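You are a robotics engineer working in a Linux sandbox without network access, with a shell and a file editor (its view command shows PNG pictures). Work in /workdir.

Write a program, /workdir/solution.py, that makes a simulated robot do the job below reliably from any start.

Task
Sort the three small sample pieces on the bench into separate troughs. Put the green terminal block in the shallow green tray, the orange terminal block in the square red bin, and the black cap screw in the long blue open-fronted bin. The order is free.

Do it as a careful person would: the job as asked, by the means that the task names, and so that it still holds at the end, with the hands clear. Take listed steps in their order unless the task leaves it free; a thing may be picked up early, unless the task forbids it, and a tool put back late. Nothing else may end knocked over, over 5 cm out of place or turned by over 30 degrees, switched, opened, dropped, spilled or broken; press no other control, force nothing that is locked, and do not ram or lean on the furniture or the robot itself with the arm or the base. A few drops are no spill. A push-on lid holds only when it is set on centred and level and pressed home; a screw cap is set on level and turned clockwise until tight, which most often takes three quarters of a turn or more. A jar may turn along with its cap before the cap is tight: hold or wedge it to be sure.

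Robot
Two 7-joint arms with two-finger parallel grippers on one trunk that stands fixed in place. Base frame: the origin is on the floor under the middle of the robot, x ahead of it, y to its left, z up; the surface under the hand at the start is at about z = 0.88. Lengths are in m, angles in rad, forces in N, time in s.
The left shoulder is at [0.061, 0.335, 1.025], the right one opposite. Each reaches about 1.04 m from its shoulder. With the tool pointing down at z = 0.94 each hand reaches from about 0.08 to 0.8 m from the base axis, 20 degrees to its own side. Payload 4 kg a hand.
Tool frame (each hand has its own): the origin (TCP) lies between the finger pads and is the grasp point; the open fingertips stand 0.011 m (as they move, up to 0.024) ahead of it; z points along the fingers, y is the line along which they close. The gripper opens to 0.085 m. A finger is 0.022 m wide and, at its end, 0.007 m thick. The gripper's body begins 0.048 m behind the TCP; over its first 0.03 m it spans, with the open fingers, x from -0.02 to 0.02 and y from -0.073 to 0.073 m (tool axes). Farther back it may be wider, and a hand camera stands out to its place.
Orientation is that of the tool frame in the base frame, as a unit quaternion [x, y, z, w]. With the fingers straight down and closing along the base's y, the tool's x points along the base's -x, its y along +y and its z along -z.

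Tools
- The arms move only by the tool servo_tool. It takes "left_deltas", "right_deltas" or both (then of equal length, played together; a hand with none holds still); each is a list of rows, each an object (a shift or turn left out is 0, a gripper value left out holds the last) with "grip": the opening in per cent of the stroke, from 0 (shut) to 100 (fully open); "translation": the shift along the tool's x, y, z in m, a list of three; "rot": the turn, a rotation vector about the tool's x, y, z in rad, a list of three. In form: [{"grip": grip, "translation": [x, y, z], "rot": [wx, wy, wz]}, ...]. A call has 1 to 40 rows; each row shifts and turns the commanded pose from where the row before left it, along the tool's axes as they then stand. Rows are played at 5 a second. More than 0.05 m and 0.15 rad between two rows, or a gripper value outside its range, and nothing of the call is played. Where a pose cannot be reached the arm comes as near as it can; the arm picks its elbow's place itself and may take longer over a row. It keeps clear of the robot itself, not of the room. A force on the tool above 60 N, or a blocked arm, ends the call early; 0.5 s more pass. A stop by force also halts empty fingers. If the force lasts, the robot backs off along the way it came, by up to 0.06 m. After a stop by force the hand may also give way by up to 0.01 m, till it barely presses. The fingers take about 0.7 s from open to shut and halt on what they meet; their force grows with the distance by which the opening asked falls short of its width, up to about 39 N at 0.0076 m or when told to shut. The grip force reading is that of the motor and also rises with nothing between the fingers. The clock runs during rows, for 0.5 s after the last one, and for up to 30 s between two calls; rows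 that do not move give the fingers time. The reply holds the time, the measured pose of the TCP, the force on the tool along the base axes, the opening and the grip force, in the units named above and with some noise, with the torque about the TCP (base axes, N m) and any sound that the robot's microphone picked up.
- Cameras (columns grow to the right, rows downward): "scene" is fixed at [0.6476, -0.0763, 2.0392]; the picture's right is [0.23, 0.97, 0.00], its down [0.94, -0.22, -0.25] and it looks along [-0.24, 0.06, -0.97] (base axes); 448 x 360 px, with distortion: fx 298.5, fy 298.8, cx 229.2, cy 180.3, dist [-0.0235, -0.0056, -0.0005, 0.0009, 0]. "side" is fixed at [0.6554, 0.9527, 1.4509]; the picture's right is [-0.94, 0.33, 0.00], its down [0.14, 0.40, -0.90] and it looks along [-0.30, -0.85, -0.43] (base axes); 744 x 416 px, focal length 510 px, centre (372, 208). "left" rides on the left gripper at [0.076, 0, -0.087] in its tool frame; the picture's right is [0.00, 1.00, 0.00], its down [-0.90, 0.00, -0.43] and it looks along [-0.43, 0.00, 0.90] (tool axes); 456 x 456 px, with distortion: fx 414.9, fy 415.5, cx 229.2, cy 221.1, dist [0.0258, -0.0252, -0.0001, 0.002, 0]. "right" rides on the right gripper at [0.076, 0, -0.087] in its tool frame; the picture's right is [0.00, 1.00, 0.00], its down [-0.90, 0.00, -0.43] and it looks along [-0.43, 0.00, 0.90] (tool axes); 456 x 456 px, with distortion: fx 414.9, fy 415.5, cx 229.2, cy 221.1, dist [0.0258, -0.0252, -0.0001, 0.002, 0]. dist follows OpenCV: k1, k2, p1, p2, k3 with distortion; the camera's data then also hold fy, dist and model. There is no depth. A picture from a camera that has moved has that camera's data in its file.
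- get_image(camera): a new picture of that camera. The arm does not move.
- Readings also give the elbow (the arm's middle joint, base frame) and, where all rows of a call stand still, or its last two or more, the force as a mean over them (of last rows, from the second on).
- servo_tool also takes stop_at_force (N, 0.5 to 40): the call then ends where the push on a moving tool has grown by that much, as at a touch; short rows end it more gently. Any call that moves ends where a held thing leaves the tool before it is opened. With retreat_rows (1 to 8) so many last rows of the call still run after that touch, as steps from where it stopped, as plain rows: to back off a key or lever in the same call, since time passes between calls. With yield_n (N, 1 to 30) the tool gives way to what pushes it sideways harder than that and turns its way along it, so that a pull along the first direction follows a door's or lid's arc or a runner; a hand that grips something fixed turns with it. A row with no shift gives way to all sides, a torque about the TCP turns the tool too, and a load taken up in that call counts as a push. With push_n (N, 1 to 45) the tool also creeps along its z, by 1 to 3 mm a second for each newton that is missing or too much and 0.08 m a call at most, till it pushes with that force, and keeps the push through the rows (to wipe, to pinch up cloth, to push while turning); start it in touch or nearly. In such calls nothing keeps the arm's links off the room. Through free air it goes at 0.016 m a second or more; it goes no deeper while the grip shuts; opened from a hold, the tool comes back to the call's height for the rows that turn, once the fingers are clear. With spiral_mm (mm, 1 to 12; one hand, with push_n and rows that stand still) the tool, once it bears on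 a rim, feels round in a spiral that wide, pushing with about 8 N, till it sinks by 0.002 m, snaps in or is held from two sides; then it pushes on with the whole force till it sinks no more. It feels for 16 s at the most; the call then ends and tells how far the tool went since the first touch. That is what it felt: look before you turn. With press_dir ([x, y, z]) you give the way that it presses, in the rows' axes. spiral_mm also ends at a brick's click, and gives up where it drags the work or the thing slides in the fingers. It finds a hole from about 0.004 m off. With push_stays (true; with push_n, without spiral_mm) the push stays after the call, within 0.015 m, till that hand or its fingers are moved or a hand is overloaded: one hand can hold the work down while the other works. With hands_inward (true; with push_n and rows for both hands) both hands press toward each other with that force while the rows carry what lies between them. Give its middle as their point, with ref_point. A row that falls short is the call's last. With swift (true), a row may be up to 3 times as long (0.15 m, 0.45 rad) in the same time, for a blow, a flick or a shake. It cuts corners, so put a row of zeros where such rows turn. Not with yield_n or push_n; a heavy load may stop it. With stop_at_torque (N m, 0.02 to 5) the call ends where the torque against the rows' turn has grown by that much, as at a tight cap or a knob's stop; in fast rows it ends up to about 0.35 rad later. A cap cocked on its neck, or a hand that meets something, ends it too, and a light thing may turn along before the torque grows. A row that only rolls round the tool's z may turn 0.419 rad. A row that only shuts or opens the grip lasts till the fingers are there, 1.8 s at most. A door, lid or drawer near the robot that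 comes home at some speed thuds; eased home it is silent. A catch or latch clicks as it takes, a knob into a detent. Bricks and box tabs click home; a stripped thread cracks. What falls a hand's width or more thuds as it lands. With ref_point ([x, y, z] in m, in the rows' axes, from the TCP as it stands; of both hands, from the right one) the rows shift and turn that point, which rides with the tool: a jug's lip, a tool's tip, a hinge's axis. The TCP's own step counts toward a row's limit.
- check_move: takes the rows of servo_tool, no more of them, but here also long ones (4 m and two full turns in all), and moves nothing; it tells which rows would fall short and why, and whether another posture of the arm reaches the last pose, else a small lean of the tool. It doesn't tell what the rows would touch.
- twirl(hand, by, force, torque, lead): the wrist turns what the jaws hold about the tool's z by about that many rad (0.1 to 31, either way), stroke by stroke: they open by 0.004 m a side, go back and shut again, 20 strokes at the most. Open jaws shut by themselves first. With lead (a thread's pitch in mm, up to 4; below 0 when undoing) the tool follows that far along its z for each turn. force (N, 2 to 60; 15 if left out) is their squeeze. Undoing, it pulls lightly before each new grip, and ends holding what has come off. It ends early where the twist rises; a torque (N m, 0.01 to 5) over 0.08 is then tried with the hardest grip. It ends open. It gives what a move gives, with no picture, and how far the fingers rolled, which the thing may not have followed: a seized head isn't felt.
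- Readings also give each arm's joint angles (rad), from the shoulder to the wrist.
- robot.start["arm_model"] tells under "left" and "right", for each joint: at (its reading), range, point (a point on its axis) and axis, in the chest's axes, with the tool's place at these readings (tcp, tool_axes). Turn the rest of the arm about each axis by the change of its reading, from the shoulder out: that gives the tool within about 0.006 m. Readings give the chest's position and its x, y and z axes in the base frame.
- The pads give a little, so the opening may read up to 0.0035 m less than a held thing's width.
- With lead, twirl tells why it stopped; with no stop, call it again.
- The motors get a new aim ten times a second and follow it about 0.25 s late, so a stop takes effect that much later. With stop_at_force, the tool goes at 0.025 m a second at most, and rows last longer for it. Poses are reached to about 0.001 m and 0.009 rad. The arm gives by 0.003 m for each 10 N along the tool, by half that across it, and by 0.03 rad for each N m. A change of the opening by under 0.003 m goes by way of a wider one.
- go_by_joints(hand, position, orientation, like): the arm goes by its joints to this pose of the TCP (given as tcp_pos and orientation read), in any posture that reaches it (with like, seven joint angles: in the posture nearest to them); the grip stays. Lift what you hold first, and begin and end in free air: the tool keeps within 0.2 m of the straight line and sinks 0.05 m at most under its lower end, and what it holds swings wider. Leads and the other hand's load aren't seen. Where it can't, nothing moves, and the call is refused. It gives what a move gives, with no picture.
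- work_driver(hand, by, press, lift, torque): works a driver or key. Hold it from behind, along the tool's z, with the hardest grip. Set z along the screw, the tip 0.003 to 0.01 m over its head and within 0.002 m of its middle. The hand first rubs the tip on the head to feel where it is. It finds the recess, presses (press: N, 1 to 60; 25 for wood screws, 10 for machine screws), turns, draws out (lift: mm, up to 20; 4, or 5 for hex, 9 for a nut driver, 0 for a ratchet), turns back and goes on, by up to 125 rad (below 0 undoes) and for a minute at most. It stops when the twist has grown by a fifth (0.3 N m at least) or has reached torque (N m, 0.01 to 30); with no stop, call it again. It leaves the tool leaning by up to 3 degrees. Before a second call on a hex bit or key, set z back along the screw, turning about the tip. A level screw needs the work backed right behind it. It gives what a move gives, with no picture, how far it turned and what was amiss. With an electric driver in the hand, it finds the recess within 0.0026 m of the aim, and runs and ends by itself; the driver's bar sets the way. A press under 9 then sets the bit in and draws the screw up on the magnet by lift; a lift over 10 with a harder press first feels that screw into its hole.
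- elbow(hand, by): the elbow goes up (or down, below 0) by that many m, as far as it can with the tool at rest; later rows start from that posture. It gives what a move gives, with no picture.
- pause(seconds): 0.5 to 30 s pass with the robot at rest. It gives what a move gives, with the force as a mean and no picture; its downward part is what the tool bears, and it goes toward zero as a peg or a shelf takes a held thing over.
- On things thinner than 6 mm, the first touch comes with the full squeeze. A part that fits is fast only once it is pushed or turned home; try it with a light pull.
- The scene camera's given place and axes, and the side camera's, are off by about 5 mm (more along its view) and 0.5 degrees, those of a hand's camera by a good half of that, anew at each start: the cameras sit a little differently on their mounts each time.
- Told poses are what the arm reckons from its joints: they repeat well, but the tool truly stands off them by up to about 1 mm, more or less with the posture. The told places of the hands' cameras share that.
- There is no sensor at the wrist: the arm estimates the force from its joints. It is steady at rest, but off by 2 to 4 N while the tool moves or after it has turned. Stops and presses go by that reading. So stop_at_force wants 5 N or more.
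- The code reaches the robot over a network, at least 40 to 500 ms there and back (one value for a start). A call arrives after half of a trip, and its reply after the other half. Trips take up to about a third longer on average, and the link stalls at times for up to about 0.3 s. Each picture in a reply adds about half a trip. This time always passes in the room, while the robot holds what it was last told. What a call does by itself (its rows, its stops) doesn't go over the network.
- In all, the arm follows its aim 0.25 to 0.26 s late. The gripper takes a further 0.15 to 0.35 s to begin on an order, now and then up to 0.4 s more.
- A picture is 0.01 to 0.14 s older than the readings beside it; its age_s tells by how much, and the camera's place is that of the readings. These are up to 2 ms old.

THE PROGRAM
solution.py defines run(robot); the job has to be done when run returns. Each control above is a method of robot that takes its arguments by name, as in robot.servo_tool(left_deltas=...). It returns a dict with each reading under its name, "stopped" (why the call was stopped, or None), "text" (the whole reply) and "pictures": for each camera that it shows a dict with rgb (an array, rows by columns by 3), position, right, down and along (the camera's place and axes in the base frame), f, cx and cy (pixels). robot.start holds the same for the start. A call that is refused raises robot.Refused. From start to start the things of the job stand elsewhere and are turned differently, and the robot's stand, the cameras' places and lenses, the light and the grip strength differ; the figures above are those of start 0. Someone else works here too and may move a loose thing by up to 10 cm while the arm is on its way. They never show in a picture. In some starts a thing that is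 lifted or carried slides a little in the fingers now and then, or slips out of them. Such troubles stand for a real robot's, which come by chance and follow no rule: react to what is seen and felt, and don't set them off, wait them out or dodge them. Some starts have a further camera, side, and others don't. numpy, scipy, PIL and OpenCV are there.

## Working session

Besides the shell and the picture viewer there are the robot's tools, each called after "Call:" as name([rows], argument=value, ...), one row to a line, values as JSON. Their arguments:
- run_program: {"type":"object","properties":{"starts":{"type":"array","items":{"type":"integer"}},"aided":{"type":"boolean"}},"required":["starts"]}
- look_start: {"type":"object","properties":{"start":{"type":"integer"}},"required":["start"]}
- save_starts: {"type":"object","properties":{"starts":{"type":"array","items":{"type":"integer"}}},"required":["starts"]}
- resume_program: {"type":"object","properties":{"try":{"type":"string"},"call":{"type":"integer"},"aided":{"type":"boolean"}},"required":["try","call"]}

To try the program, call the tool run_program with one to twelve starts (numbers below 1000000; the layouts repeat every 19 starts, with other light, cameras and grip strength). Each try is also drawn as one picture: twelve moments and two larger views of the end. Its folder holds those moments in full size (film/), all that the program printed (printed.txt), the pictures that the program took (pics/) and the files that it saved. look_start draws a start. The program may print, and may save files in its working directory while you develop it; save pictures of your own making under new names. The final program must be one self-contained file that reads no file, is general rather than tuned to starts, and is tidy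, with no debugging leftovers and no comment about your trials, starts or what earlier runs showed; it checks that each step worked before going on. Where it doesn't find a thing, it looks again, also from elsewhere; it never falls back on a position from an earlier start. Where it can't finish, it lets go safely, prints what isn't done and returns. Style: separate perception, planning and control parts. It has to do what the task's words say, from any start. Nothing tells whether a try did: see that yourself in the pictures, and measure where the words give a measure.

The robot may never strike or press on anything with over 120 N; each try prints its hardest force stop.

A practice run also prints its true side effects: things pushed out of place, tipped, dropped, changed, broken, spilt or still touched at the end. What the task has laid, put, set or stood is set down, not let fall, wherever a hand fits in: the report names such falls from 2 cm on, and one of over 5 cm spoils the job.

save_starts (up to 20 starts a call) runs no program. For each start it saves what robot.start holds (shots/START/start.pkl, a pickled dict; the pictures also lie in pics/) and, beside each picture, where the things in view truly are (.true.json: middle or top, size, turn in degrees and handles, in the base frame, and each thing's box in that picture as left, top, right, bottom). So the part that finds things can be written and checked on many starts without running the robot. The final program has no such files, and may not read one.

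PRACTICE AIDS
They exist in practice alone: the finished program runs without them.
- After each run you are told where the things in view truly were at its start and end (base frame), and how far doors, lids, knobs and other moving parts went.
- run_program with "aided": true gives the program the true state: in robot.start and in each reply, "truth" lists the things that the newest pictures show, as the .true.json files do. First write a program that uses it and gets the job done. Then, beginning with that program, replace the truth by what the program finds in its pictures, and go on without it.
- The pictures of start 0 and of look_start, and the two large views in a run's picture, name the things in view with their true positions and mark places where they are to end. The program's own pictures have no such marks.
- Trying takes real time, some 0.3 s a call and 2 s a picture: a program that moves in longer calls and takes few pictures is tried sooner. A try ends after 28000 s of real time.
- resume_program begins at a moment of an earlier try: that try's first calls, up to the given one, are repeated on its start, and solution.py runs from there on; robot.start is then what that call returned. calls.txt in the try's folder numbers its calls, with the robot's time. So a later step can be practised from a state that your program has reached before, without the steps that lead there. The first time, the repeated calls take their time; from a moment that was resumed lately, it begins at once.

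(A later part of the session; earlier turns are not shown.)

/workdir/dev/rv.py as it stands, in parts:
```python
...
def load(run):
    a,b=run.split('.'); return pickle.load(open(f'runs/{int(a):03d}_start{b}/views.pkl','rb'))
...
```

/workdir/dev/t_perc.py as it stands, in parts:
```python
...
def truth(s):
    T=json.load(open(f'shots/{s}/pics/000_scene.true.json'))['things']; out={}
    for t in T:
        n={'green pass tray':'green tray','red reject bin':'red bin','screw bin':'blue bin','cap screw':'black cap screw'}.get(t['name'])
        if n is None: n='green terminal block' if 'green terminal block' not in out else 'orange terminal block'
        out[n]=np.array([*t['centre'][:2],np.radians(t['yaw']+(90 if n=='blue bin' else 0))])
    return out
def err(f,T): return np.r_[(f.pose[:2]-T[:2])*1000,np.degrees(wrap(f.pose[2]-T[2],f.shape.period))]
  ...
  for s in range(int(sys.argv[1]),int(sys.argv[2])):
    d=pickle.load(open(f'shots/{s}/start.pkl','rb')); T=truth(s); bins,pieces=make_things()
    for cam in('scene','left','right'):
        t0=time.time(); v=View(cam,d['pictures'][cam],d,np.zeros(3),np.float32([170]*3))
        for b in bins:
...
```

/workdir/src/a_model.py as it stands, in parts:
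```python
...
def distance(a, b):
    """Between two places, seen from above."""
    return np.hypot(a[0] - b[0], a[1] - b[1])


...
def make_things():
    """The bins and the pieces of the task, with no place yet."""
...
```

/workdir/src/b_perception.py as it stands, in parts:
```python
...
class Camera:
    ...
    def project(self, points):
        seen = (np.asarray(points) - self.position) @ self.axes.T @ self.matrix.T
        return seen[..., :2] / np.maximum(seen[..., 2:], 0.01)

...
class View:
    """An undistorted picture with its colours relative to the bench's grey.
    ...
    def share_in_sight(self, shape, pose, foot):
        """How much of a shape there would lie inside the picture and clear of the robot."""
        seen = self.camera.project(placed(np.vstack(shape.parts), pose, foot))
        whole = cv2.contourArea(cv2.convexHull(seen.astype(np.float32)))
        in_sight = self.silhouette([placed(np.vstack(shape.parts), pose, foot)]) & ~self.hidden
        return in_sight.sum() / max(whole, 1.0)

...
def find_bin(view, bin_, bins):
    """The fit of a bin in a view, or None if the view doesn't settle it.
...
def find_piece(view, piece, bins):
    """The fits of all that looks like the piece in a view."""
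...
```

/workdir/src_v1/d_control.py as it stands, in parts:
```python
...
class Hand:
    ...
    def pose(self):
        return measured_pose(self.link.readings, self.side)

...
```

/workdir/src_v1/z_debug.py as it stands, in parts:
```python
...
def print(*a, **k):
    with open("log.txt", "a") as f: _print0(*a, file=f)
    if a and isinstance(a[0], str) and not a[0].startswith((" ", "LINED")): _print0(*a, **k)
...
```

View /workdir/view/a.png

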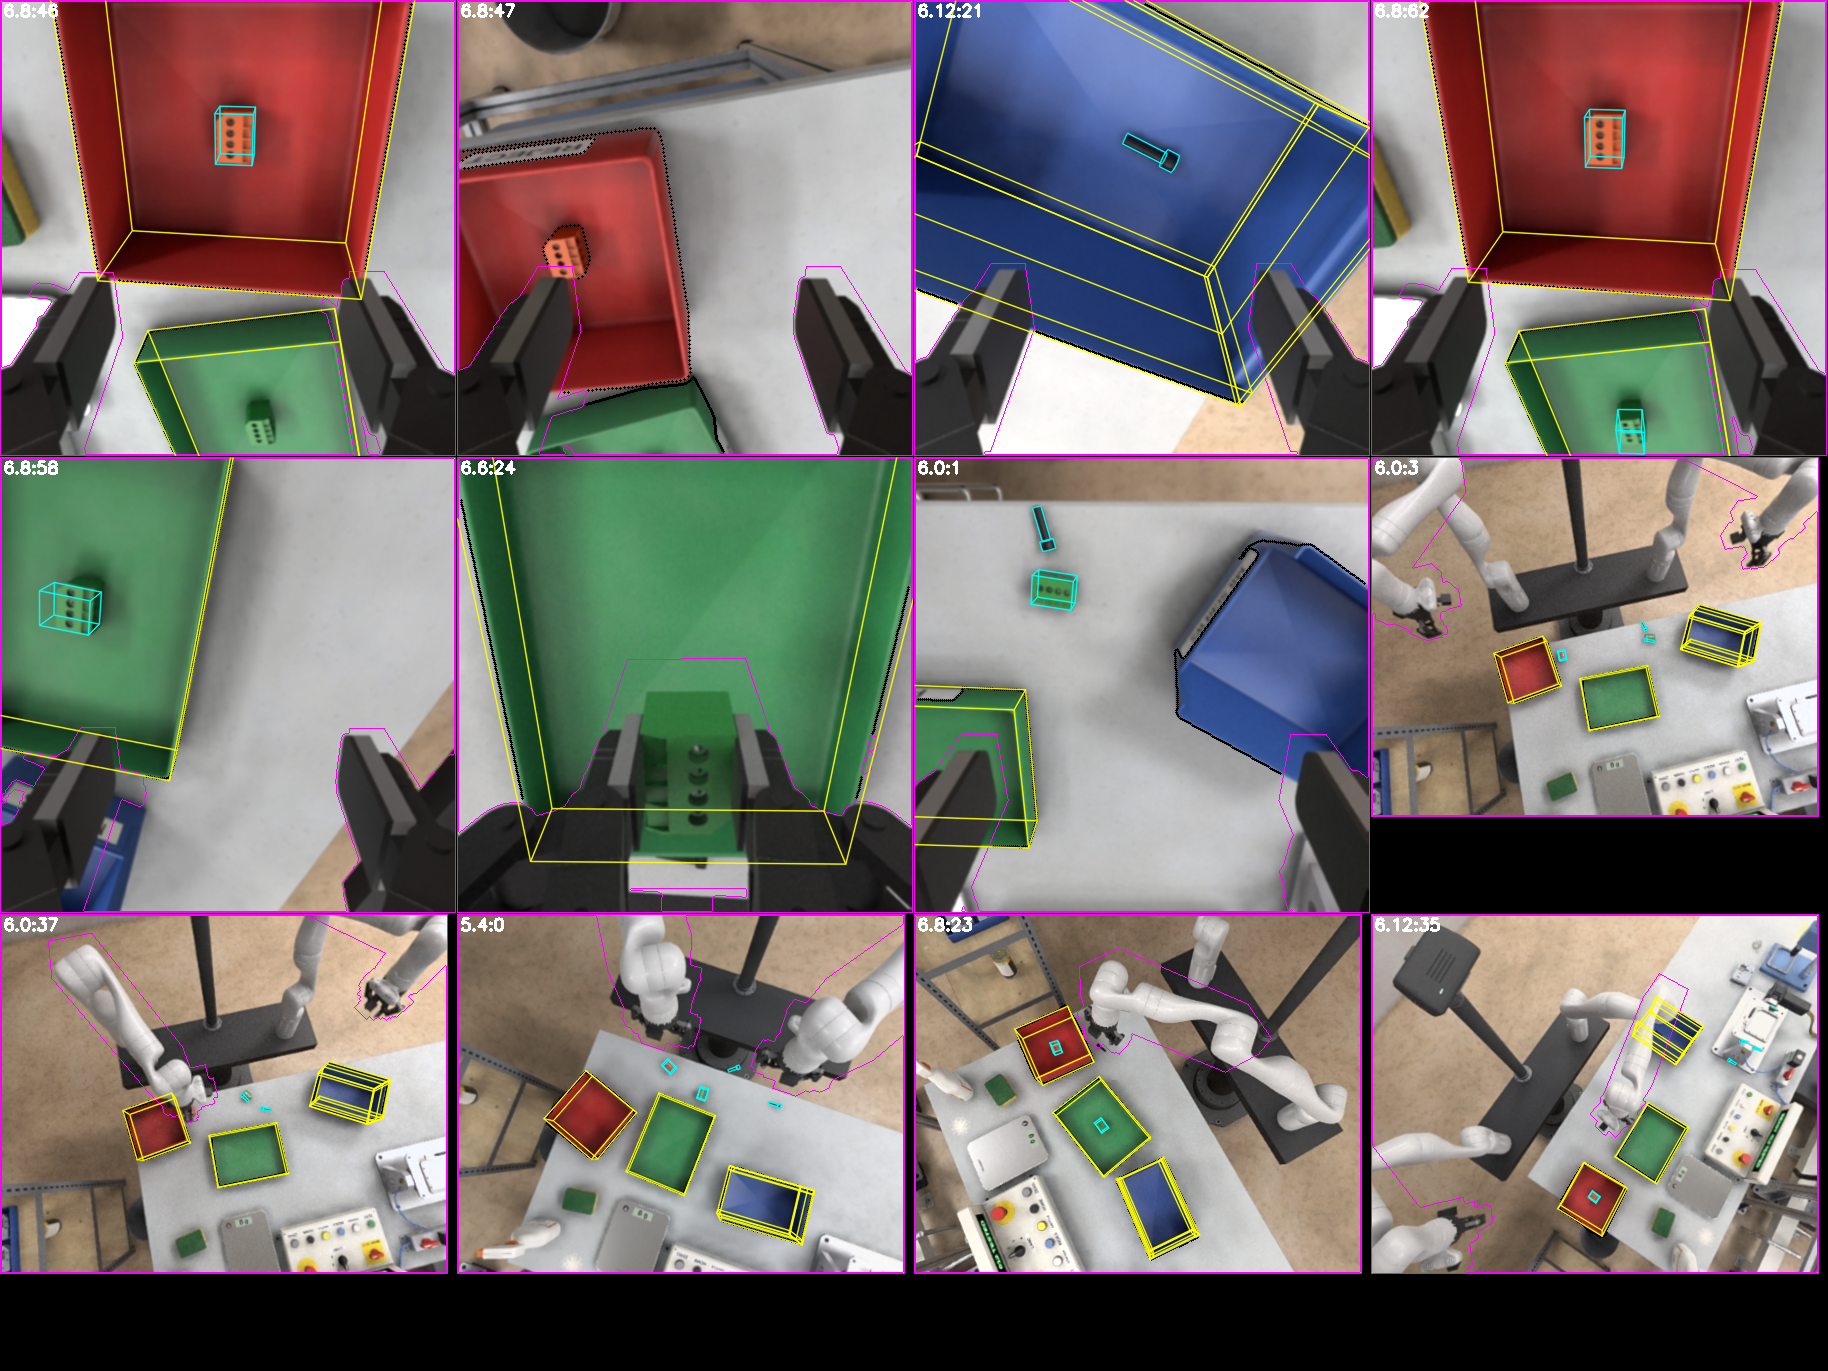

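```bash
cd /workdir && cat > dev/t_scene.py <<'E'
import sys; sys.path.insert(0,'dev')
from t_perc import *
np.set_printoptions(precision=2,suppress=True,linewidth=200)
ims=[]
for s in range(int(sys.argv[1]),int(sys.argv[2])):
    d=pickle.load(open(f'shots/{s}/start.pkl','rb')); T=truth(s); bins,pieces=make_things()
    v=View('scene',d['pictures']['scene'],d,np.zeros(3),np.float32([170]*3))
    for b in bins:
        f=find_bin(v,b,bins)
        if f is None: print(s,'MISS',b.name,v.share_in_sight(b.shape,T[b.name],.88).round(2))
        else:
            b.pose=f.pose; b.shape=f.shape; e=err(f,T[b.name])
            if np.hypot(*e[:2])>22 or abs(e[2])>3: print(s,'OFF',b.name,e)
    for p in pieces:
        fs=find_piece(v,p,bins); t=T[p.name]
        def crop(pose,tag):
            u=v.camera.project([*pose[:2],.89]); c=cv2.getRectSubPix(np.clip(v.rgb*190,0,255).astype(np.uint8)[...,::-1].copy(),(30,30),tuple(map(float,u)))
            c=cv2.resize(c,(150,150),interpolation=cv2.INTER_NEAREST); cv2.putText(c,tag,(2,12),0,.42,(0,0,255),1); ims.append(c)
        if not any(distance(f.pose,t)<.03 for f in fs):
            sh=v.share_in_sight(p.shape,t,.88)
            if sh>.9: print(s,'miss',p.name); crop(t,f'{s} miss {p.name[:2]}')
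        for f in fs:
            if distance(f.pose,t)>=.03: print(s,'false',p.name,f.pose[:2]); crop(f.pose,f'{s} false {p.name[:2]}')
pickle.dump(ims,open(f'dev/ims_{sys.argv[1]}.pkl','wb'))
E
cat > dev/t_scene.sh <<'E'
export OMP_NUM_THREADS=1; python3 dev/t_scene.py 0 28 & python3 dev/t_scene.py 28 57; wait
python3 - <<'F'
import pickle,numpy as np,cv2
ims=pickle.load(open('dev/ims_0.pkl','rb'))+pickle.load(open('dev/ims_28.pkl','rb'))
while len(ims)%10 or not ims: ims.append(np.zeros((150,150,3),np.uint8))
cv2.imwrite('view/a.png',np.vstack([np.hstack(ims[i:i+10]) for i in range(0,len(ims),10)]))
F
E
sh dev/t_scene.sh | sort -n | tr '\n' ';'
```

```text
0 miss green terminal block;1 false black cap screw [ 0.69 -0.36];2 false black cap screw [0.84 0.7 ];3 false black cap screw [0.79 0.71];4 false black cap screw [0.3  0.05];6 false black cap screw [0.75 0.67];7 false black cap screw [ 0.78 -0.14];7 miss green terminal block;12 false black cap screw [0.75 0.63];12 false black cap screw [0.82 0.63];14 false black cap screw [0.82 0.66];15 false black cap screw [ 0.43 -0.16];16 false black cap screw [0.78 0.48];16 false black cap screw [0.78 0.59];22 false black cap screw [0.74 0.45];29 false black cap screw [0.7 0.6];29 false black cap screw [0.77 0.6 ];29 false black cap screw [0.78 0.51];30 false black cap screw [0.53 0.12];31 false black cap screw [ 0.42 -0.23];33 false black cap screw [0.85 0.57];36 false black cap screw [0.75 0.64];38 false black cap screw [0.75 0.69];40 false black cap screw [0.85 0.65];43 false black cap screw [0.3  0.22];44 false black cap screw [0.7  0.65];45 false black cap screw [0.76 0.71];50 OFF blue bin [ 8.45 21.03 -0.03];50 false black cap screw [0.77 0.69];50 false black cap screw [0.84 0.69];55 false black cap screw [0.75 0.7 ];56 false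 black cap screw [ 0.81 -0.  ];
```

View /workdir/view/a.png

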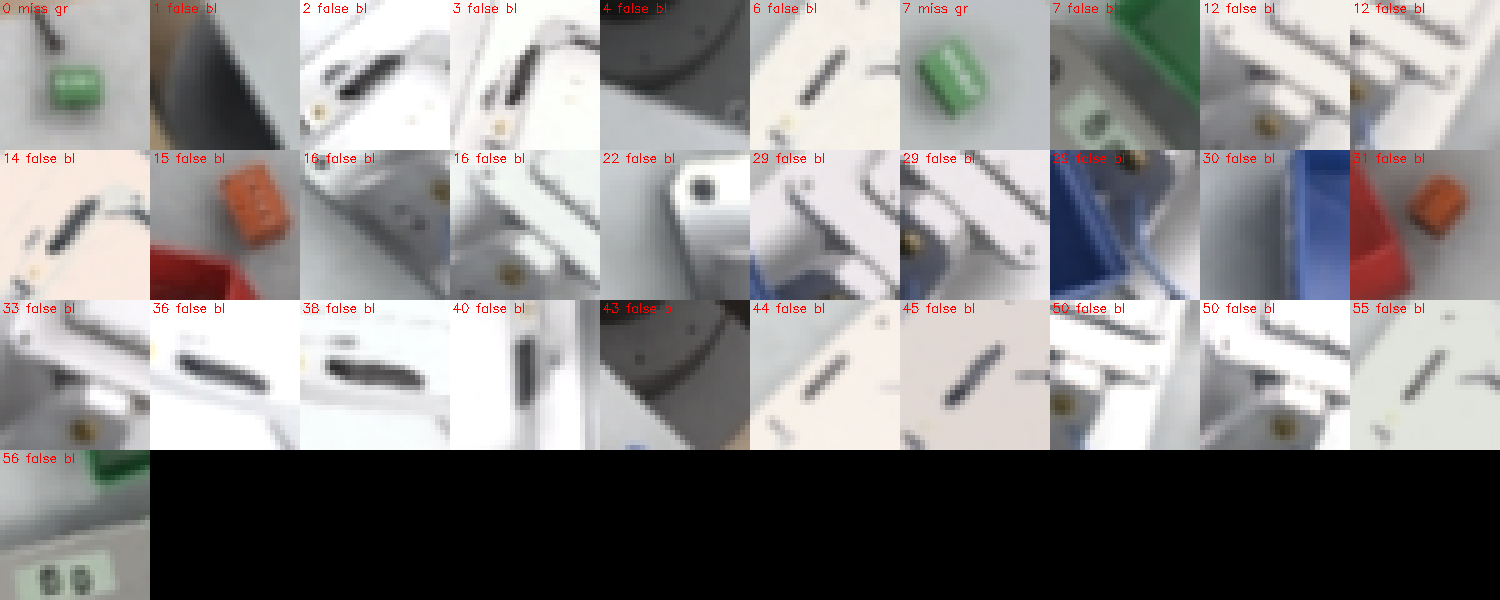

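```bash
cd /workdir && wc -l src/*.py && cat src/a_model.py && cat src/b_perception.py
```

```text
  227 src/a_model.py
  413 src/b_perception.py
  273 src/c_planning.py
  120 src/d_control.py
  335 src/e_job.py
   61 src/z_debug.py
 1429 total
"""Sort two terminal blocks and a cap screw into their bins.

The file has five parts:
  models      shapes of the things, of the hand and of the arm
  perception  finds the things by fitting their shapes to coloured outlines
  planning    picks hand, grasp and release so that the hand clears every wall
  control     turns poses into rows, with guarded moves and grip checks
  job         look, pick, look, set down, check; again until all is sorted

Lengths are in m and angles in rad (hues in degrees), in the base frame.
"""
from dataclasses import dataclass, field, replace
from itertools import islice, product

import cv2
import numpy as np
from scipy.optimize import least_squares
from scipy.spatial.transform import Rotation, Slerp

# =============================================================================
# Models
# =============================================================================

BENCH_Z = 0.88
WORK_AREA = ((0.24, 0.86), (-0.62, 0.72))   # x and y range in which things are sought
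WALL = 0.003                                # thickness of a bin's walls and floor
STROKE = 0.085
SIDES = ("left", "right")
UP = np.array([0.0, 0.0, 1.0])
FINGERS_DOWN = np.diag([-1.0, 1.0, -1.0])


def turn(vector):
    return Rotation.from_rotvec(vector).as_matrix()


def turn_z(angle):
    c, s = np.cos(angle), np.sin(angle)
    return np.array([[c, -s, 0.0], [s, c, 0.0], [0.0, 0.0, 1.0]])


def wrap(angle, period=2 * np.pi):
    return (angle + period / 2) % period - period / 2


def distance(a, b):
    """Between two places, seen from above."""
    return np.hypot(a[0] - b[0], a[1] - b[1])


def corners(xs, ys, zs):
    return np.array(list(product(xs, ys, zs)), float)


def box(length, width, height):
    return corners((-length / 2, length / 2), (-width / 2, width / 2), (0.0, height))


def rod(radius, start, end):
    """Corners of a round rod between two points (x, z) of the x-z plane."""
    angles = np.linspace(0, 2 * np.pi, 12, endpoint=False)
    return np.array([(x, radius * np.cos(a), z + radius * np.sin(a))
                     for x, z in (start, end) for a in angles])


@dataclass(frozen=True)
class Hold:
    """A way to grip a resting piece, in the piece's own frame."""
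    yaw: float          # of the tool; at 0 the fingers close along the piece's y
    along: float        # place of the pads along the piece's x
    width: float
    tip_height: float   # of the fingertips over the support
    cost: float


@dataclass(frozen=True, eq=False)
class Shape:
    """A thing as it rests: convex parts over the origin, and ways to grip it."""
    size: tuple
    parts: tuple
    period: float       # the least turn after which it looks the same
    holds: tuple = ()
    ledge: float = 0.0  # how far the rim of a bin may stand in at either end


def box_shape(size, **more):
    period = np.pi / 2 if abs(size[0] - size[1]) < 0.002 else np.pi
    return Shape(size, (box(*size),), period, **more)


def open_fronted_shape(facing):
    """The blue bin, with its low front wall toward its own +x (facing 1) or -x (facing -1)."""
    length, width, height = size = (0.231, 0.149, 0.124)
    front, side = facing * length / 2, width / 2
    parts = [box(length, width, 0.067), corners((-front, -front + facing * WALL), (-side, side), (0.0, height))]
    parts += [corners((-front, front), (sign * side, sign * (side - 0.011)), (0.0, height)) for sign in (-1, 1)]
    return Shape(size, tuple(parts), np.pi, ledge=0.021)


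LYING_BLOCK = box_shape((0.037, 0.027, 0.026), holds=(
    Hold(0.0, 0.0, 0.027, 0.004, 0.0), Hold(np.pi / 2, 0.0, 0.037, 0.004, 0.4)))
UPENDED_BLOCK = box_shape((0.027, 0.026, 0.037), holds=(
    Hold(0.0, 0.0, 0.026, 0.008, 0.0), Hold(np.pi / 2, 0.0, 0.027, 0.008, 0.0)))
LYING_SCREW = Shape(
    (0.037, 0.013, 0.013),
    (rod(0.0040, (-0.0185, 0.0040), (0.0105, 0.0065)), rod(0.0065, (0.0105, 0.0065), (0.0185, 0.0072))),
    2 * np.pi,
    holds=(Hold(0.0, -0.005, 0.008, 0.001, 0.0), Hold(np.pi / 2, 0.0, 0.037, 0.001, 1.5)))


@dataclass(eq=False)
class Thing:
    """A bin or a piece, and what is known of its place."""
    name: str
    hues: tuple | None              # None for a black thing
    shapes: tuple                   # the ways in which it may rest, likeliest first
    goal: "Thing | None" = None     # the bin that a piece belongs in
    saturation: float = 0.22        # the least that counts as its colour
    pose: np.ndarray | None = None  # x, y, yaw; None while the place is unknown
    foot: float = BENCH_Z           # height of what it rests on
    sharp: bool = False             # the pose was measured by a hand's camera
    sorted: bool = False            # a piece that is known to lie in its bin
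    shape: Shape = field(init=False)

    def __post_init__(self):
        self.shape = self.shapes[0]

    @property
    def top(self):
        return self.foot + self.shape.size[2]

    @property
    def middle(self):
        return np.array([*self.pose[:2], (self.foot + self.top) / 2])

    def to_base(self, points):
        return placed(points, self.pose, self.foot)

    def covers(self, xy, margin=0.0):
        local = turn_z(-self.pose[2])[:2, :2] @ (np.asarray(xy)[:2] - self.pose[:2])
        return bool(np.all(np.abs(local) < np.array(self.shape.size[:2]) / 2 + margin))


def placed(points, pose, foot):
    return np.asarray(points, float) @ turn_z(pose[2]).T + (pose[0], pose[1], foot)


def make_things():
    """The bins and the pieces of the task, with no place yet."""
    tray = Thing("green tray", (118, 155), (box_shape((0.259, 0.189, 0.044)),))
    red = Thing("red bin", (-15, 8.5), (box_shape((0.189, 0.189, 0.079)),))
    blue = Thing("blue bin", (208, 240), (open_fronted_shape(1), open_fronted_shape(-1)))
    pieces = [Thing("green terminal block", (105, 145), (LYING_BLOCK, UPENDED_BLOCK), tray),
              Thing("orange terminal block", (9.5, 22), (LYING_BLOCK, UPENDED_BLOCK), red, 0.33),
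              Thing("black cap screw", None, (LYING_SCREW,), blue)]
    return [tray, red, blue], pieces


@dataclass(frozen=True, eq=False)
class Pose:
    """Place and axes (as columns) of a tool frame."""
    position: np.ndarray
    axes: np.ndarray

    @property
    def yaw(self):
        """Turn about the vertical away from FINGERS_DOWN, with the lean taken out."""
        m = self.axes @ FINGERS_DOWN
        return np.arctan2(m[1, 0] - m[0, 1], m[0, 0] + m[1, 1])

    @property
    def lean(self):
        """Rotation vector that leans the tool from pointing straight down."""
        return Rotation.from_matrix(self.axes @ FINGERS_DOWN @ turn_z(-self.yaw)).as_rotvec()

    def to_base(self, points):
        return np.asarray(points) @ self.axes.T + self.position

    def shifted(self, by):
        return Pose(self.position + by, self.axes)


def tool_axes(yaw, lean=(0.0, 0.0, 0.0)):
    return turn(lean) @ turn_z(yaw) @ FINGERS_DOWN


def finger_swing(width):
    """Angle of the gripper's links from the tool's z at this opening."""
    return np.arcsin((width / 2 - 0.0057) / 0.0575)


def tip_reach(width):
    """How far the fingertips stand ahead of the TCP at this opening."""
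    return 0.0575 * np.cos(finger_swing(width)) - 0.0326


def finger_boxes(width):
    """A finger and its links as rows (x0, x1, y0, y1, z0, z1) in the tool frame; mirror them in y."""
    pad, tip = width / 2, tip_reach(width)
    drive = 0.699 - finger_swing(width)
    corner = pad + 0.031
    knuckle = 0.0381 + 0.0315 * np.cos(drive) + 0.0041 * np.sin(drive)
    links = [(-0.0135, 0.0135, pad, max(corner, corner + (knuckle - corner) * share), tip - 0.107, tip - back)
             for share, back in ((0.25, 0.044), (0.5, 0.062), (0.75, 0.073), (1.0, 0.084))]
    return np.array([(-0.011, 0.011, pad, pad + 0.008, tip - 0.04, tip),
                     (-0.0135, 0.0135, pad, pad + 0.014, tip - 0.05, tip - 0.032),
                     (-0.020, 0.020, pad, pad + 0.021, tip - 0.10, tip - 0.038), *links])


BODY_BOXES = np.array([(-0.020, 0.020, 0.0, 0.040, -0.080, -0.048),     # palm
                       (-0.039, 0.039, 0.0, 0.044, -0.140, -0.078),     # housing
                       (-0.057, 0.000, 0.0, 0.018, -0.125, -0.080),     # box on the housing
                       (0.000, 0.100, 0.0, 0.016, -0.125, -0.079),      # camera on its stalk
                       (-0.048, 0.085, 0.0, 0.048, -0.170, -0.138)])    # wrist


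def hand_boxes(width):
    return np.vstack([finger_boxes(width), BODY_BOXES])


def held_box(width):
    """Room for a piece between the fingers, as a row like those of the hand."""
    tip = tip_reach(width)
    return np.array([(-0.024, 0.024, 0.0, width / 2 + 0.003, tip - 0.03, tip + 0.006)])


UPPER_ARM, FOREARM, WRIST_TO_TCP = 0.4208, 0.3143, 0.3095


# =============================================================================
# Perception
# =============================================================================

class Camera:
    """A pinhole camera; axes holds the picture's right, down and along as rows."""

    def __init__(self, position, axes, matrix):
        self.position, self.axes, self.matrix = position, axes, matrix

    def depth(self, points):
        return (np.asarray(points) - self.position) @ self.axes[2]

    def project(self, points):
        seen = (np.asarray(points) - self.position) @ self.axes.T @ self.matrix.T
        return seen[..., :2] / np.maximum(seen[..., 2:], 0.01)

    def on_level(self, pixels, z):
        """Where the rays of these pixels meet the level plane at z."""
        pixels = np.asarray(pixels, float)
        rays = np.concatenate([pixels, np.ones_like(pixels[..., :1])], -1)
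        rays = rays @ np.linalg.inv(self.matrix).T @ self.axes
        return self.position + rays * (z - self.position[2]) / np.minimum(rays[..., 2:], -1e-3)

    def pixels_per_metre(self, point):
        return self.matrix[0, 0] / max(self.depth(point), 0.03)

    def advanced(self, by):
        return Camera(self.position + by * self.axes[2], self.axes, self.matrix)


def disc(radius):
    size = 2 * max(int(round(radius)), 1) + 1
    return cv2.getStructuringElement(cv2.MORPH_ELLIPSE, (size, size))


def grown(mask, radius):
    return cv2.dilate(mask.astype(np.uint8), disc(radius)) > 0


def opened(mask, radius):
    return cv2.morphologyEx(mask.astype(np.uint8), cv2.MORPH_OPEN, disc(radius)) > 0


def filled(mask):
    contours, _ = cv2.findContours(mask.astype(np.uint8), cv2.RETR_EXTERNAL, cv2.CHAIN_APPROX_SIMPLE)
    return cv2.drawContours(np.zeros(mask.shape, np.uint8), contours, -1, 1, cv2.FILLED) > 0


def blobs(mask, least):
    """The connected parts of a mask with at least so many pixels, largest first."""
    count, labels, stats, _ = cv2.connectedComponentsWithStats(mask.astype(np.uint8))
    areas = stats[:, cv2.CC_STAT_AREA]
    return [labels == i for i in sorted(range(1, count), key=lambda i: -areas[i]) if areas[i] >= least]


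def in_work_area(points):
    (x0, x1), (y0, y1) = WORK_AREA
    x, y = points[..., 0], points[..., 1]
    return (x > x0) & (x < x1) & (y > y0) & (y < y1)


class View:
    """An undistorted picture with its colours relative to the bench's grey.

    mount_shift corrects the camera's told place, last_grey stands in where no
    bench shows, and holder names the hand that holds a piece, if any.
    """

    def __init__(self, name, picture, readings, mount_shift, last_grey, holder=None):
        self.name, self.close = name, name in SIDES
        matrix = np.array([[picture["f"], 0, picture["cx"]],
                           [0, picture.get("fy", picture["f"]), picture["cy"]], [0, 0, 1.0]])
        u, _, vt = np.linalg.svd(np.array([picture[k] for k in ("right", "down", "along")], float))
        self.camera = Camera(np.array(picture["position"], float) + mount_shift, u @ vt, matrix)
        rgb = np.asarray(picture["rgb"], np.float32)[..., :3]
        self.size = rgb.shape[:2]
        maps = cv2.initUndistortRectifyMap(matrix, np.array(picture.get("dist", np.zeros(5)), float), None,
                                           matrix, self.size[::-1], cv2.CV_32FC1)
        rgb = cv2.remap(rgb, *maps, cv2.INTER_LINEAR, borderMode=cv2.BORDER_REPLICATE)
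        rgb = cv2.GaussianBlur(rgb, (0, 0), 0.9 if self.close else 0.4)
        self.ground = self.camera.on_level(np.dstack(np.indices(self.size)[::-1]), BENCH_Z)
        self.per_metre = self.camera.pixels_per_metre(self.ground[self.size[0] // 2, self.size[1] // 2])
        self.hidden, near_fingers = self._robot_masks(readings, holder)
        self.grey = self._bench_grey(rgb, self.hidden | near_fingers, last_grey)
        self.rgb = rgb / self.grey
        self.hue, self.saturation, self.value = cv2.split(cv2.cvtColor(self.rgb, cv2.COLOR_RGB2HSV))
        self.hidden |= grown(opened(near_fingers & (self.value < 0.7) & (self.saturation < 0.3), 1), 2)
        self.hidden[:2] = self.hidden[-2:] = self.hidden[:, :2] = self.hidden[:, -2:] = True
        self.bench = (self.saturation < 0.13) & (self.value > 0.4) & ~self.hidden

    def _bench_grey(self, rgb, covered, last_grey):
        bright, dull = rgb.max(2), rgb.min(2)
        usable = in_work_area(self.ground) & ~covered & (dull > 0.76 * bright) & (bright > 70)
        if usable.mean() < 0.03:
            return last_grey
        level = np.percentile(bright[usable], 60)
        return np.median(rgb[usable & (np.abs(bright - level) <= 0.1 * level + 1)], 0).astype(np.float32)

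    def _robot_masks(self, readings, holder):
        """The pixels behind the arms or a held piece, and those near this camera's own fingers."""
        covered, near_fingers = np.zeros(self.size, bool), np.zeros(self.size, bool)
        for side in SIDES:
            tool, width = measured_pose(readings, side), readings[side + "_width"]
            if side == holder:
                covered |= self._boxes_mask(tool, held_box(width), 0.002)
            if side == self.name:
                near_fingers = self._boxes_mask(tool, finger_boxes(width), 0.006)
                covered |= self._boxes_mask(tool, finger_boxes(width)[:1], 0.001)
                continue
            joints = (tool.to_base((0, 0, -0.17)), tool.to_base((0, 0, -WRIST_TO_TCP)),
                      np.array(readings[side + "_elbow"]))
            cube = corners(*[(-0.048, 0.048)] * 3)
            covered |= self.silhouette([np.vstack([a + cube, b + cube]) for a, b in zip(joints, joints[1:])])
            covered |= self._boxes_mask(tool, hand_boxes(width), 0.008)
        return covered, near_fingers

    def _boxes_mask(self, tool, rows, margin):
        rows = rows + margin * np.array([-1, 1] * 3)
        return self.silhouette([tool.to_base(corners(row[:2], sign * row[2:4], row[4:]))
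                                for row in rows for sign in (-1, 1)])

    def silhouette(self, parts):
        """The pixels that these convex bodies cover, if they are ahead of the camera."""
        mask = np.zeros(self.size, np.uint8)
        for part in parts:
            if self.camera.depth(part).min() > 0.01:
                hull = cv2.convexHull(np.round(self.camera.project(part) * 8).astype(np.int32))
                cv2.fillConvexPoly(mask, hull, 1, shift=3)
        return mask > 0

    def cover(self, shape, pose, foot):
        return self.silhouette([placed(part, pose, foot) for part in shape.parts])

    def share_in_sight(self, shape, pose, foot):
        """How much of a shape there would lie inside the picture and clear of the robot."""
        seen = self.camera.project(placed(np.vstack(shape.parts), pose, foot))
        whole = cv2.contourArea(cv2.convexHull(seen.astype(np.float32)))
        in_sight = self.silhouette([placed(np.vstack(shape.parts), pose, foot)]) & ~self.hidden
        return in_sight.sum() / max(whole, 1.0)

    def coloured(self, thing):
        """The pixels of this thing's colour."""
        near = np.abs(wrap(self.hue - np.mean(thing.hues), 360)) < (thing.hues[1] - thing.hues[0]) / 2
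        strong = (self.saturation > thing.saturation) & (self.saturation * self.value > 0.05)
        return near & strong & ~self.hidden

    def outline(self, mask, unsure=None, most=240):
        """Points on a mask's outer edge, but for those that border on what may hide it."""
        contours, _ = cv2.findContours(mask.astype(np.uint8), cv2.RETR_EXTERNAL, cv2.CHAIN_APPROX_NONE)
        points = np.vstack([c[:, 0] for c in contours])
        unsure = grown(self.hidden if unsure is None else self.hidden | unsure, 2)
        points = points[~unsure[points[:, 1], points[:, 0]]]
        return points[::len(points) // most + 1].astype(float)

    def free_bench(self, xy, radius):
        """Whether nothing but bench shows within this radius of a place."""
        near = np.linalg.norm(self.ground[..., :2] - xy, axis=2) < radius
        return near.any() and self.bench[near].mean() > 0.99


def measured_pose(readings, side):
    return Pose(np.array(readings[side + "_tcp_pos"], float),
                Rotation.from_quat(readings[side + "_orientation"]).as_matrix())


def outline_misses(camera, shape, pose, foot, points):
    """By how many pixels the points lie outside (above 0) or inside the shape's outline."""
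    misses = []
    for part in shape.parts:
        seen = camera.project(placed(part, pose, foot))
        hull = seen[cv2.convexHull(seen.astype(np.float32), returnPoints=False)[:, 0]]
        edges = np.roll(hull, -1, 0) - hull
        normals = edges[:, ::-1] * (1, -1) / np.maximum(np.linalg.norm(edges, axis=1, keepdims=True), 1e-9)
        misses.append((points @ normals.T - (hull * normals).sum(1)).max(1))
    return np.min(misses, 0) + 0.5


def tempered(misses, scale):
    """Residuals that forgive points far inside an outline, which a label or a cover explains."""
    square = (misses / scale) ** 2
    return np.sign(misses) * np.sqrt(np.where(misses > 0, 2 * np.log1p(square / 2), square / (1 + square / 3)))


@dataclass
class Fit:
    shape: Shape
    pose: np.ndarray
    foot: float
    cost: float      # mean square of the tempered residuals
    on_edge: float   # share of the points that lie on the outline
    spread: float    # how far the place could be off along its least certain direction


def fit_shape(camera, shape, seed, foot, points):
    """The pose near the seed at which the shape's outline runs through the points.

    A camera's place is least certain along its view, so the fit may move it that way.
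    """
    start = np.array([*seed, 0.0])
    slack = np.array([0.03, 0.03, 0.06 / shape.size[0], 0.003])
    per_metre = camera.pixels_per_metre((*seed[:2], foot))
    fine = max(1.0, 0.0008 * per_metre)
    weight = min(1.0, np.sqrt(30 / len(points)))

    def misses(state):
        return outline_misses(camera.advanced(state[3]), shape, state[:3], foot, points)

    state = start
    for scale in np.geomspace(max(0.1 * shape.size[0] * per_metre, fine), fine, 3):
        pull = np.array([fine / scale] * 3 + [1.0])

        def residuals(state):
            return np.concatenate([weight * tempered(misses(state), scale), (state - start) / slack * pull])
        result = least_squares(residuals, state, x_scale=slack / 4, xtol=1e-4, ftol=1e-3, max_nfev=20)
        state = result.x
    scatter = np.linalg.inv(result.jac.T @ result.jac)[:2, :2]
    return Fit(shape, state[:3], foot, 2 * result.cost / (weight ** 2 * len(points)),
               np.mean(np.abs(misses(state)) < 2 * fine), np.sqrt(np.linalg.eigvalsh(scatter)[-1]))


def fresh_fits(view, shape, mask, foot, points):
    """Fits of a shape to a blob from seeds at all turns, best first."""
    x, y, _ = view.camera.on_level(np.argwhere(mask).mean(0)[::-1], foot + shape.size[2] / 2)
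    return sorted((fit_shape(view.camera, shape, (x, y, yaw), foot, points)
                   for yaw in np.arange(0, shape.period - 0.01, np.pi / 4)), key=lambda fit: fit.cost)


def bin_blob(view, bin_):
    """The pixels of a bin, or None if too little of it shows."""
    mask = view.coloured(bin_) & in_work_area(view.ground)
    parts = blobs(opened(mask, 1), (0.05 * view.per_metre) ** 2)
    if not parts:
        return None
    if bin_.pose is not None:
        expected = view.cover(bin_.shape, bin_.pose, bin_.foot)
        known = [part for part in parts if expected[part].mean() > 0.3]
        if known:
            return np.any(known, 0)
    return parts[0] if parts[0].sum() > (0.11 * view.per_metre) ** 2 else None


def explains(view, fit, mask, others):
    """Whether a fit of a bin follows the blob's edge, takes in the blob and takes in next to no bench."""
    cover = view.cover(fit.shape, fit.pose, fit.foot)
    margin = 0.006 * view.per_metre + 1
    stray = mask & ~grown(cover, margin)
    bare = view.bench & ~grown(~cover | others, margin)
    return fit.on_edge > 0.6 and stray.sum() < 0.03 * mask.sum() and bare.sum() < 0.1 * mask.sum()


def find_bin(view, bin_, bins):
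    """The fit of a bin in a view, or None if the view doesn't settle it.

    A part of a bin is enough to refine a known place; a new place needs much of it in sight.
    """
    mask = bin_blob(view, bin_)
    if mask is None:
        return None
    others = grown(np.any([view.coloured(b) for b in bins if b is not bin_], 0) & ~grown(mask, 1), 2)
    points = view.outline(mask, others | ~in_work_area(view.ground))
    if len(points) < 40:
        return None
    fits = []
    if bin_.pose is not None:
        fits = [fit_shape(view.camera, shape, bin_.pose, bin_.foot, points) for shape in bin_.shapes]
        fit = min(fits, key=lambda fit: fit.cost)
        if not has_moved(bin_, fit.pose, 0.025, 0.1) and explains(view, fit, mask, others):
            return fit
    fits += [fresh_fits(view, shape, mask, bin_.foot, points)[0] for shape in bin_.shapes]
    fit = min(fits, key=lambda fit: fit.cost)
    much = view.share_in_sight(fit.shape, fit.pose, fit.foot) > 0.5
    return fit if much and explains(view, fit, mask, others) else None


def black_mask(view):
    """Narrow patches that are much darker than what lies around them, with no colour but its reflection."""
    around = cv2.morphologyEx(view.rgb, cv2.MORPH_CLOSE, disc(0.011 * view.per_metre + 1))
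    _, tint, bright = cv2.split(cv2.cvtColor(around, cv2.COLOR_RGB2HSV))
    dark = (view.value < (0.55 if view.close else 0.72) * bright) & (bright > 0.2)
    own_colour = view.saturation - 0.45 * tint
    mask = np.zeros(view.size, bool)
    for blob in blobs(dark & (own_colour < 0.4) & ~view.hidden, (0.007 * view.per_metre) ** 2):
        core = blob & (view.value <= np.median(view.value[blob]))
        mask |= blob & (np.median(own_colour[core]) < 0.26)
    return mask


def piece_mask(view, piece, bins):
    """The pixels that may show the piece."""
    if piece.hues is None:
        return black_mask(view)
    mask = view.coloured(piece)
    for bin_ in bins:
        if bin_.pose is not None and bin_.hues[0] < piece.hues[1] and piece.hues[0] < bin_.hues[1]:
            # In a bin of its own colour the piece shows only by its yellower hue.
            cover = view.cover(bin_.shape, bin_.pose, bin_.foot)
            if (mask & cover).sum() > 50:
                smooth = cv2.GaussianBlur(view.rgb, (0, 0), 0.001 * view.per_metre + 0.3)
                hue = cv2.cvtColor(smooth, cv2.COLOR_RGB2HSV)[..., 0]
                mask &= ~grown(cover, 0.003 * view.per_metre + 1) | (hue < np.median(hue[mask & cover]) - 5)
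    mask = cv2.morphologyEx(mask.astype(np.uint8), cv2.MORPH_CLOSE, disc(0.002 * view.per_metre))
    return opened(filled(mask), 0.003 * view.per_metre)


def find_piece(view, piece, bins):
    """The fits of all that looks like the piece in a view."""
    length, width, _ = piece.shapes[0].size
    least_area = 0.3 * length * width
    backdrop = view.bench | np.any([view.coloured(b) for b in bins], 0)
    found = []
    for mask in blobs(piece_mask(view, piece, bins), 0.3 * least_area * view.per_metre ** 2):
        place = view.ground[mask].mean(0)
        scale = view.camera.pixels_per_metre(place)
        extent = max(cv2.minAreaRect(np.argwhere(mask).astype(np.float32))[1]) + 1
        if not (in_work_area(place) and mask.sum() > least_area * scale ** 2
                and 0.022 * scale < extent < 0.065 * scale + 3) or view.hidden[grown(mask, 1)].mean() > 0.01:
            continue
        ring = grown(mask, 0.012 * scale + 2) & ~grown(mask, 0.003 * scale + 1) & ~view.hidden
        points = view.outline(mask, most=100)
        if len(points) < 10 or backdrop[ring].sum() < 0.6 * ring.sum():
            continue
        foot = BENCH_Z + WALL * any(b.pose is not None and b.covers(place) for b in bins)
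        for shape in piece.shapes:
            fit = fresh_fits(view, shape, mask, foot, points)[0]
            cover = view.cover(shape, fit.pose, foot)
            if (cover & mask).sum() > (0.62 if view.close else 0.5) * (cover | mask).sum() and fit.on_edge > 0.45:
                found.append(fit)
                break
    return found


def mount_shift(sightings):
    """The shift (tool x and y) that makes a hand camera's sightings of one piece agree, or None.

    Each sighting is (tool axes, seen place). An error in the camera's place turns
    with the hand, so looks with the hand turned all round tell it from the true place.
    """
    if len(sightings) < 3:
        return None
    system = np.vstack([np.hstack([np.eye(2), -axes[:2, :2]]) for axes, _ in sightings])
    seen = np.concatenate([place[:2] for _, place in sightings])
    solution = np.linalg.lstsq(system, seen, rcond=None)[0]
    agree = np.abs(system @ solution - seen).max() < 0.002 and np.linalg.norm(solution[2:]) < 0.015
    return np.array([*solution[2:], 0.0]) if agree else None


class Bench:
    """What is known of the bins and pieces, kept up to date from views."""

    def __init__(self):
        self.bins, self.pieces = make_things()
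        self.overview = None    # the latest scene view with the arms out of the way
        self.expected = {piece: np.array([0.45, 0.0]) for piece in self.pieces}
        self.ruled_out = {piece: [] for piece in self.pieces}

    def things_but(self, piece=None):
        return [thing for thing in self.bins + self.pieces if thing is not piece]

    def update(self, view, held=None):
        """Takes in a view; returns the things that it shows."""
        seen = set()
        for thing in self.things_but(held):
            if thing.sorted:
                continue
            fit = find_bin(view, thing, self.bins) if thing.goal is None else self._match(view, thing)
            if fit is not None:
                seen.add(thing)
                self._adopt(thing, fit, view.close)
        return seen

    def doubt_sorted(self, view):
        """Takes back that a piece is sorted if the view shows it beside its bin and not in it."""
        for piece in self.pieces:
            fit = self._likeliest(view, piece) if piece.sorted else None
            if fit is not None and not piece.goal.covers(fit.pose, 0.01) and distance(fit.pose, piece.pose) < 0.16:
                self.lose(piece, piece.pose)

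    def _likeliest(self, view, piece):
        """Of all that looks like a piece in a view, the fit nearest to where it is expected."""
        fits = [fit for fit in find_piece(view, piece, self.bins)
                if view.close or all(distance(fit.pose, place) > 0.03 for place in self.ruled_out[piece])]
        return min(fits, key=lambda fit: distance(fit.pose, self.expected[piece]), default=None)

    def _match(self, view, piece):
        """A fit away from a piece's known place counts only in a close view that shows this place too."""
        fit = self._likeliest(view, piece)
        if fit is None or piece.pose is None or distance(fit.pose, piece.pose) < 0.03:
            return fit
        left = view.close and view.share_in_sight(piece.shape, piece.pose, piece.foot) > 0.85
        return fit if left and distance(fit.pose, piece.pose) < 0.14 else None

    def _adopt(self, thing, fit, close):
        """A fit from afar replaces one from close by only where a bin has clearly moved."""
        if thing.sharp and not close and (thing.goal is not None or not has_moved(thing, fit.pose, 0.03, 0.12)):
            return
        thing.shape, thing.pose, thing.foot, thing.sharp = fit.shape, fit.pose, fit.foot, close
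        if thing.goal is not None:
            self.expected[thing] = fit.pose[:2]

    def lose(self, piece, near=None):
        """Forgets a piece's place: it isn't where it was thought to be, or it has left the hand near there."""
        if near is not None:
            self.expected[piece] = near[:2]
        elif piece.pose is not None:
            self.ruled_out[piece].append(piece.pose[:2])
        piece.pose, piece.sharp, piece.sorted = None, False, False


def has_moved(thing, pose, shift, angle):
    return distance(thing.pose, pose) > shift or abs(wrap(thing.pose[2] - pose[2], thing.shape.period)) > angle
```

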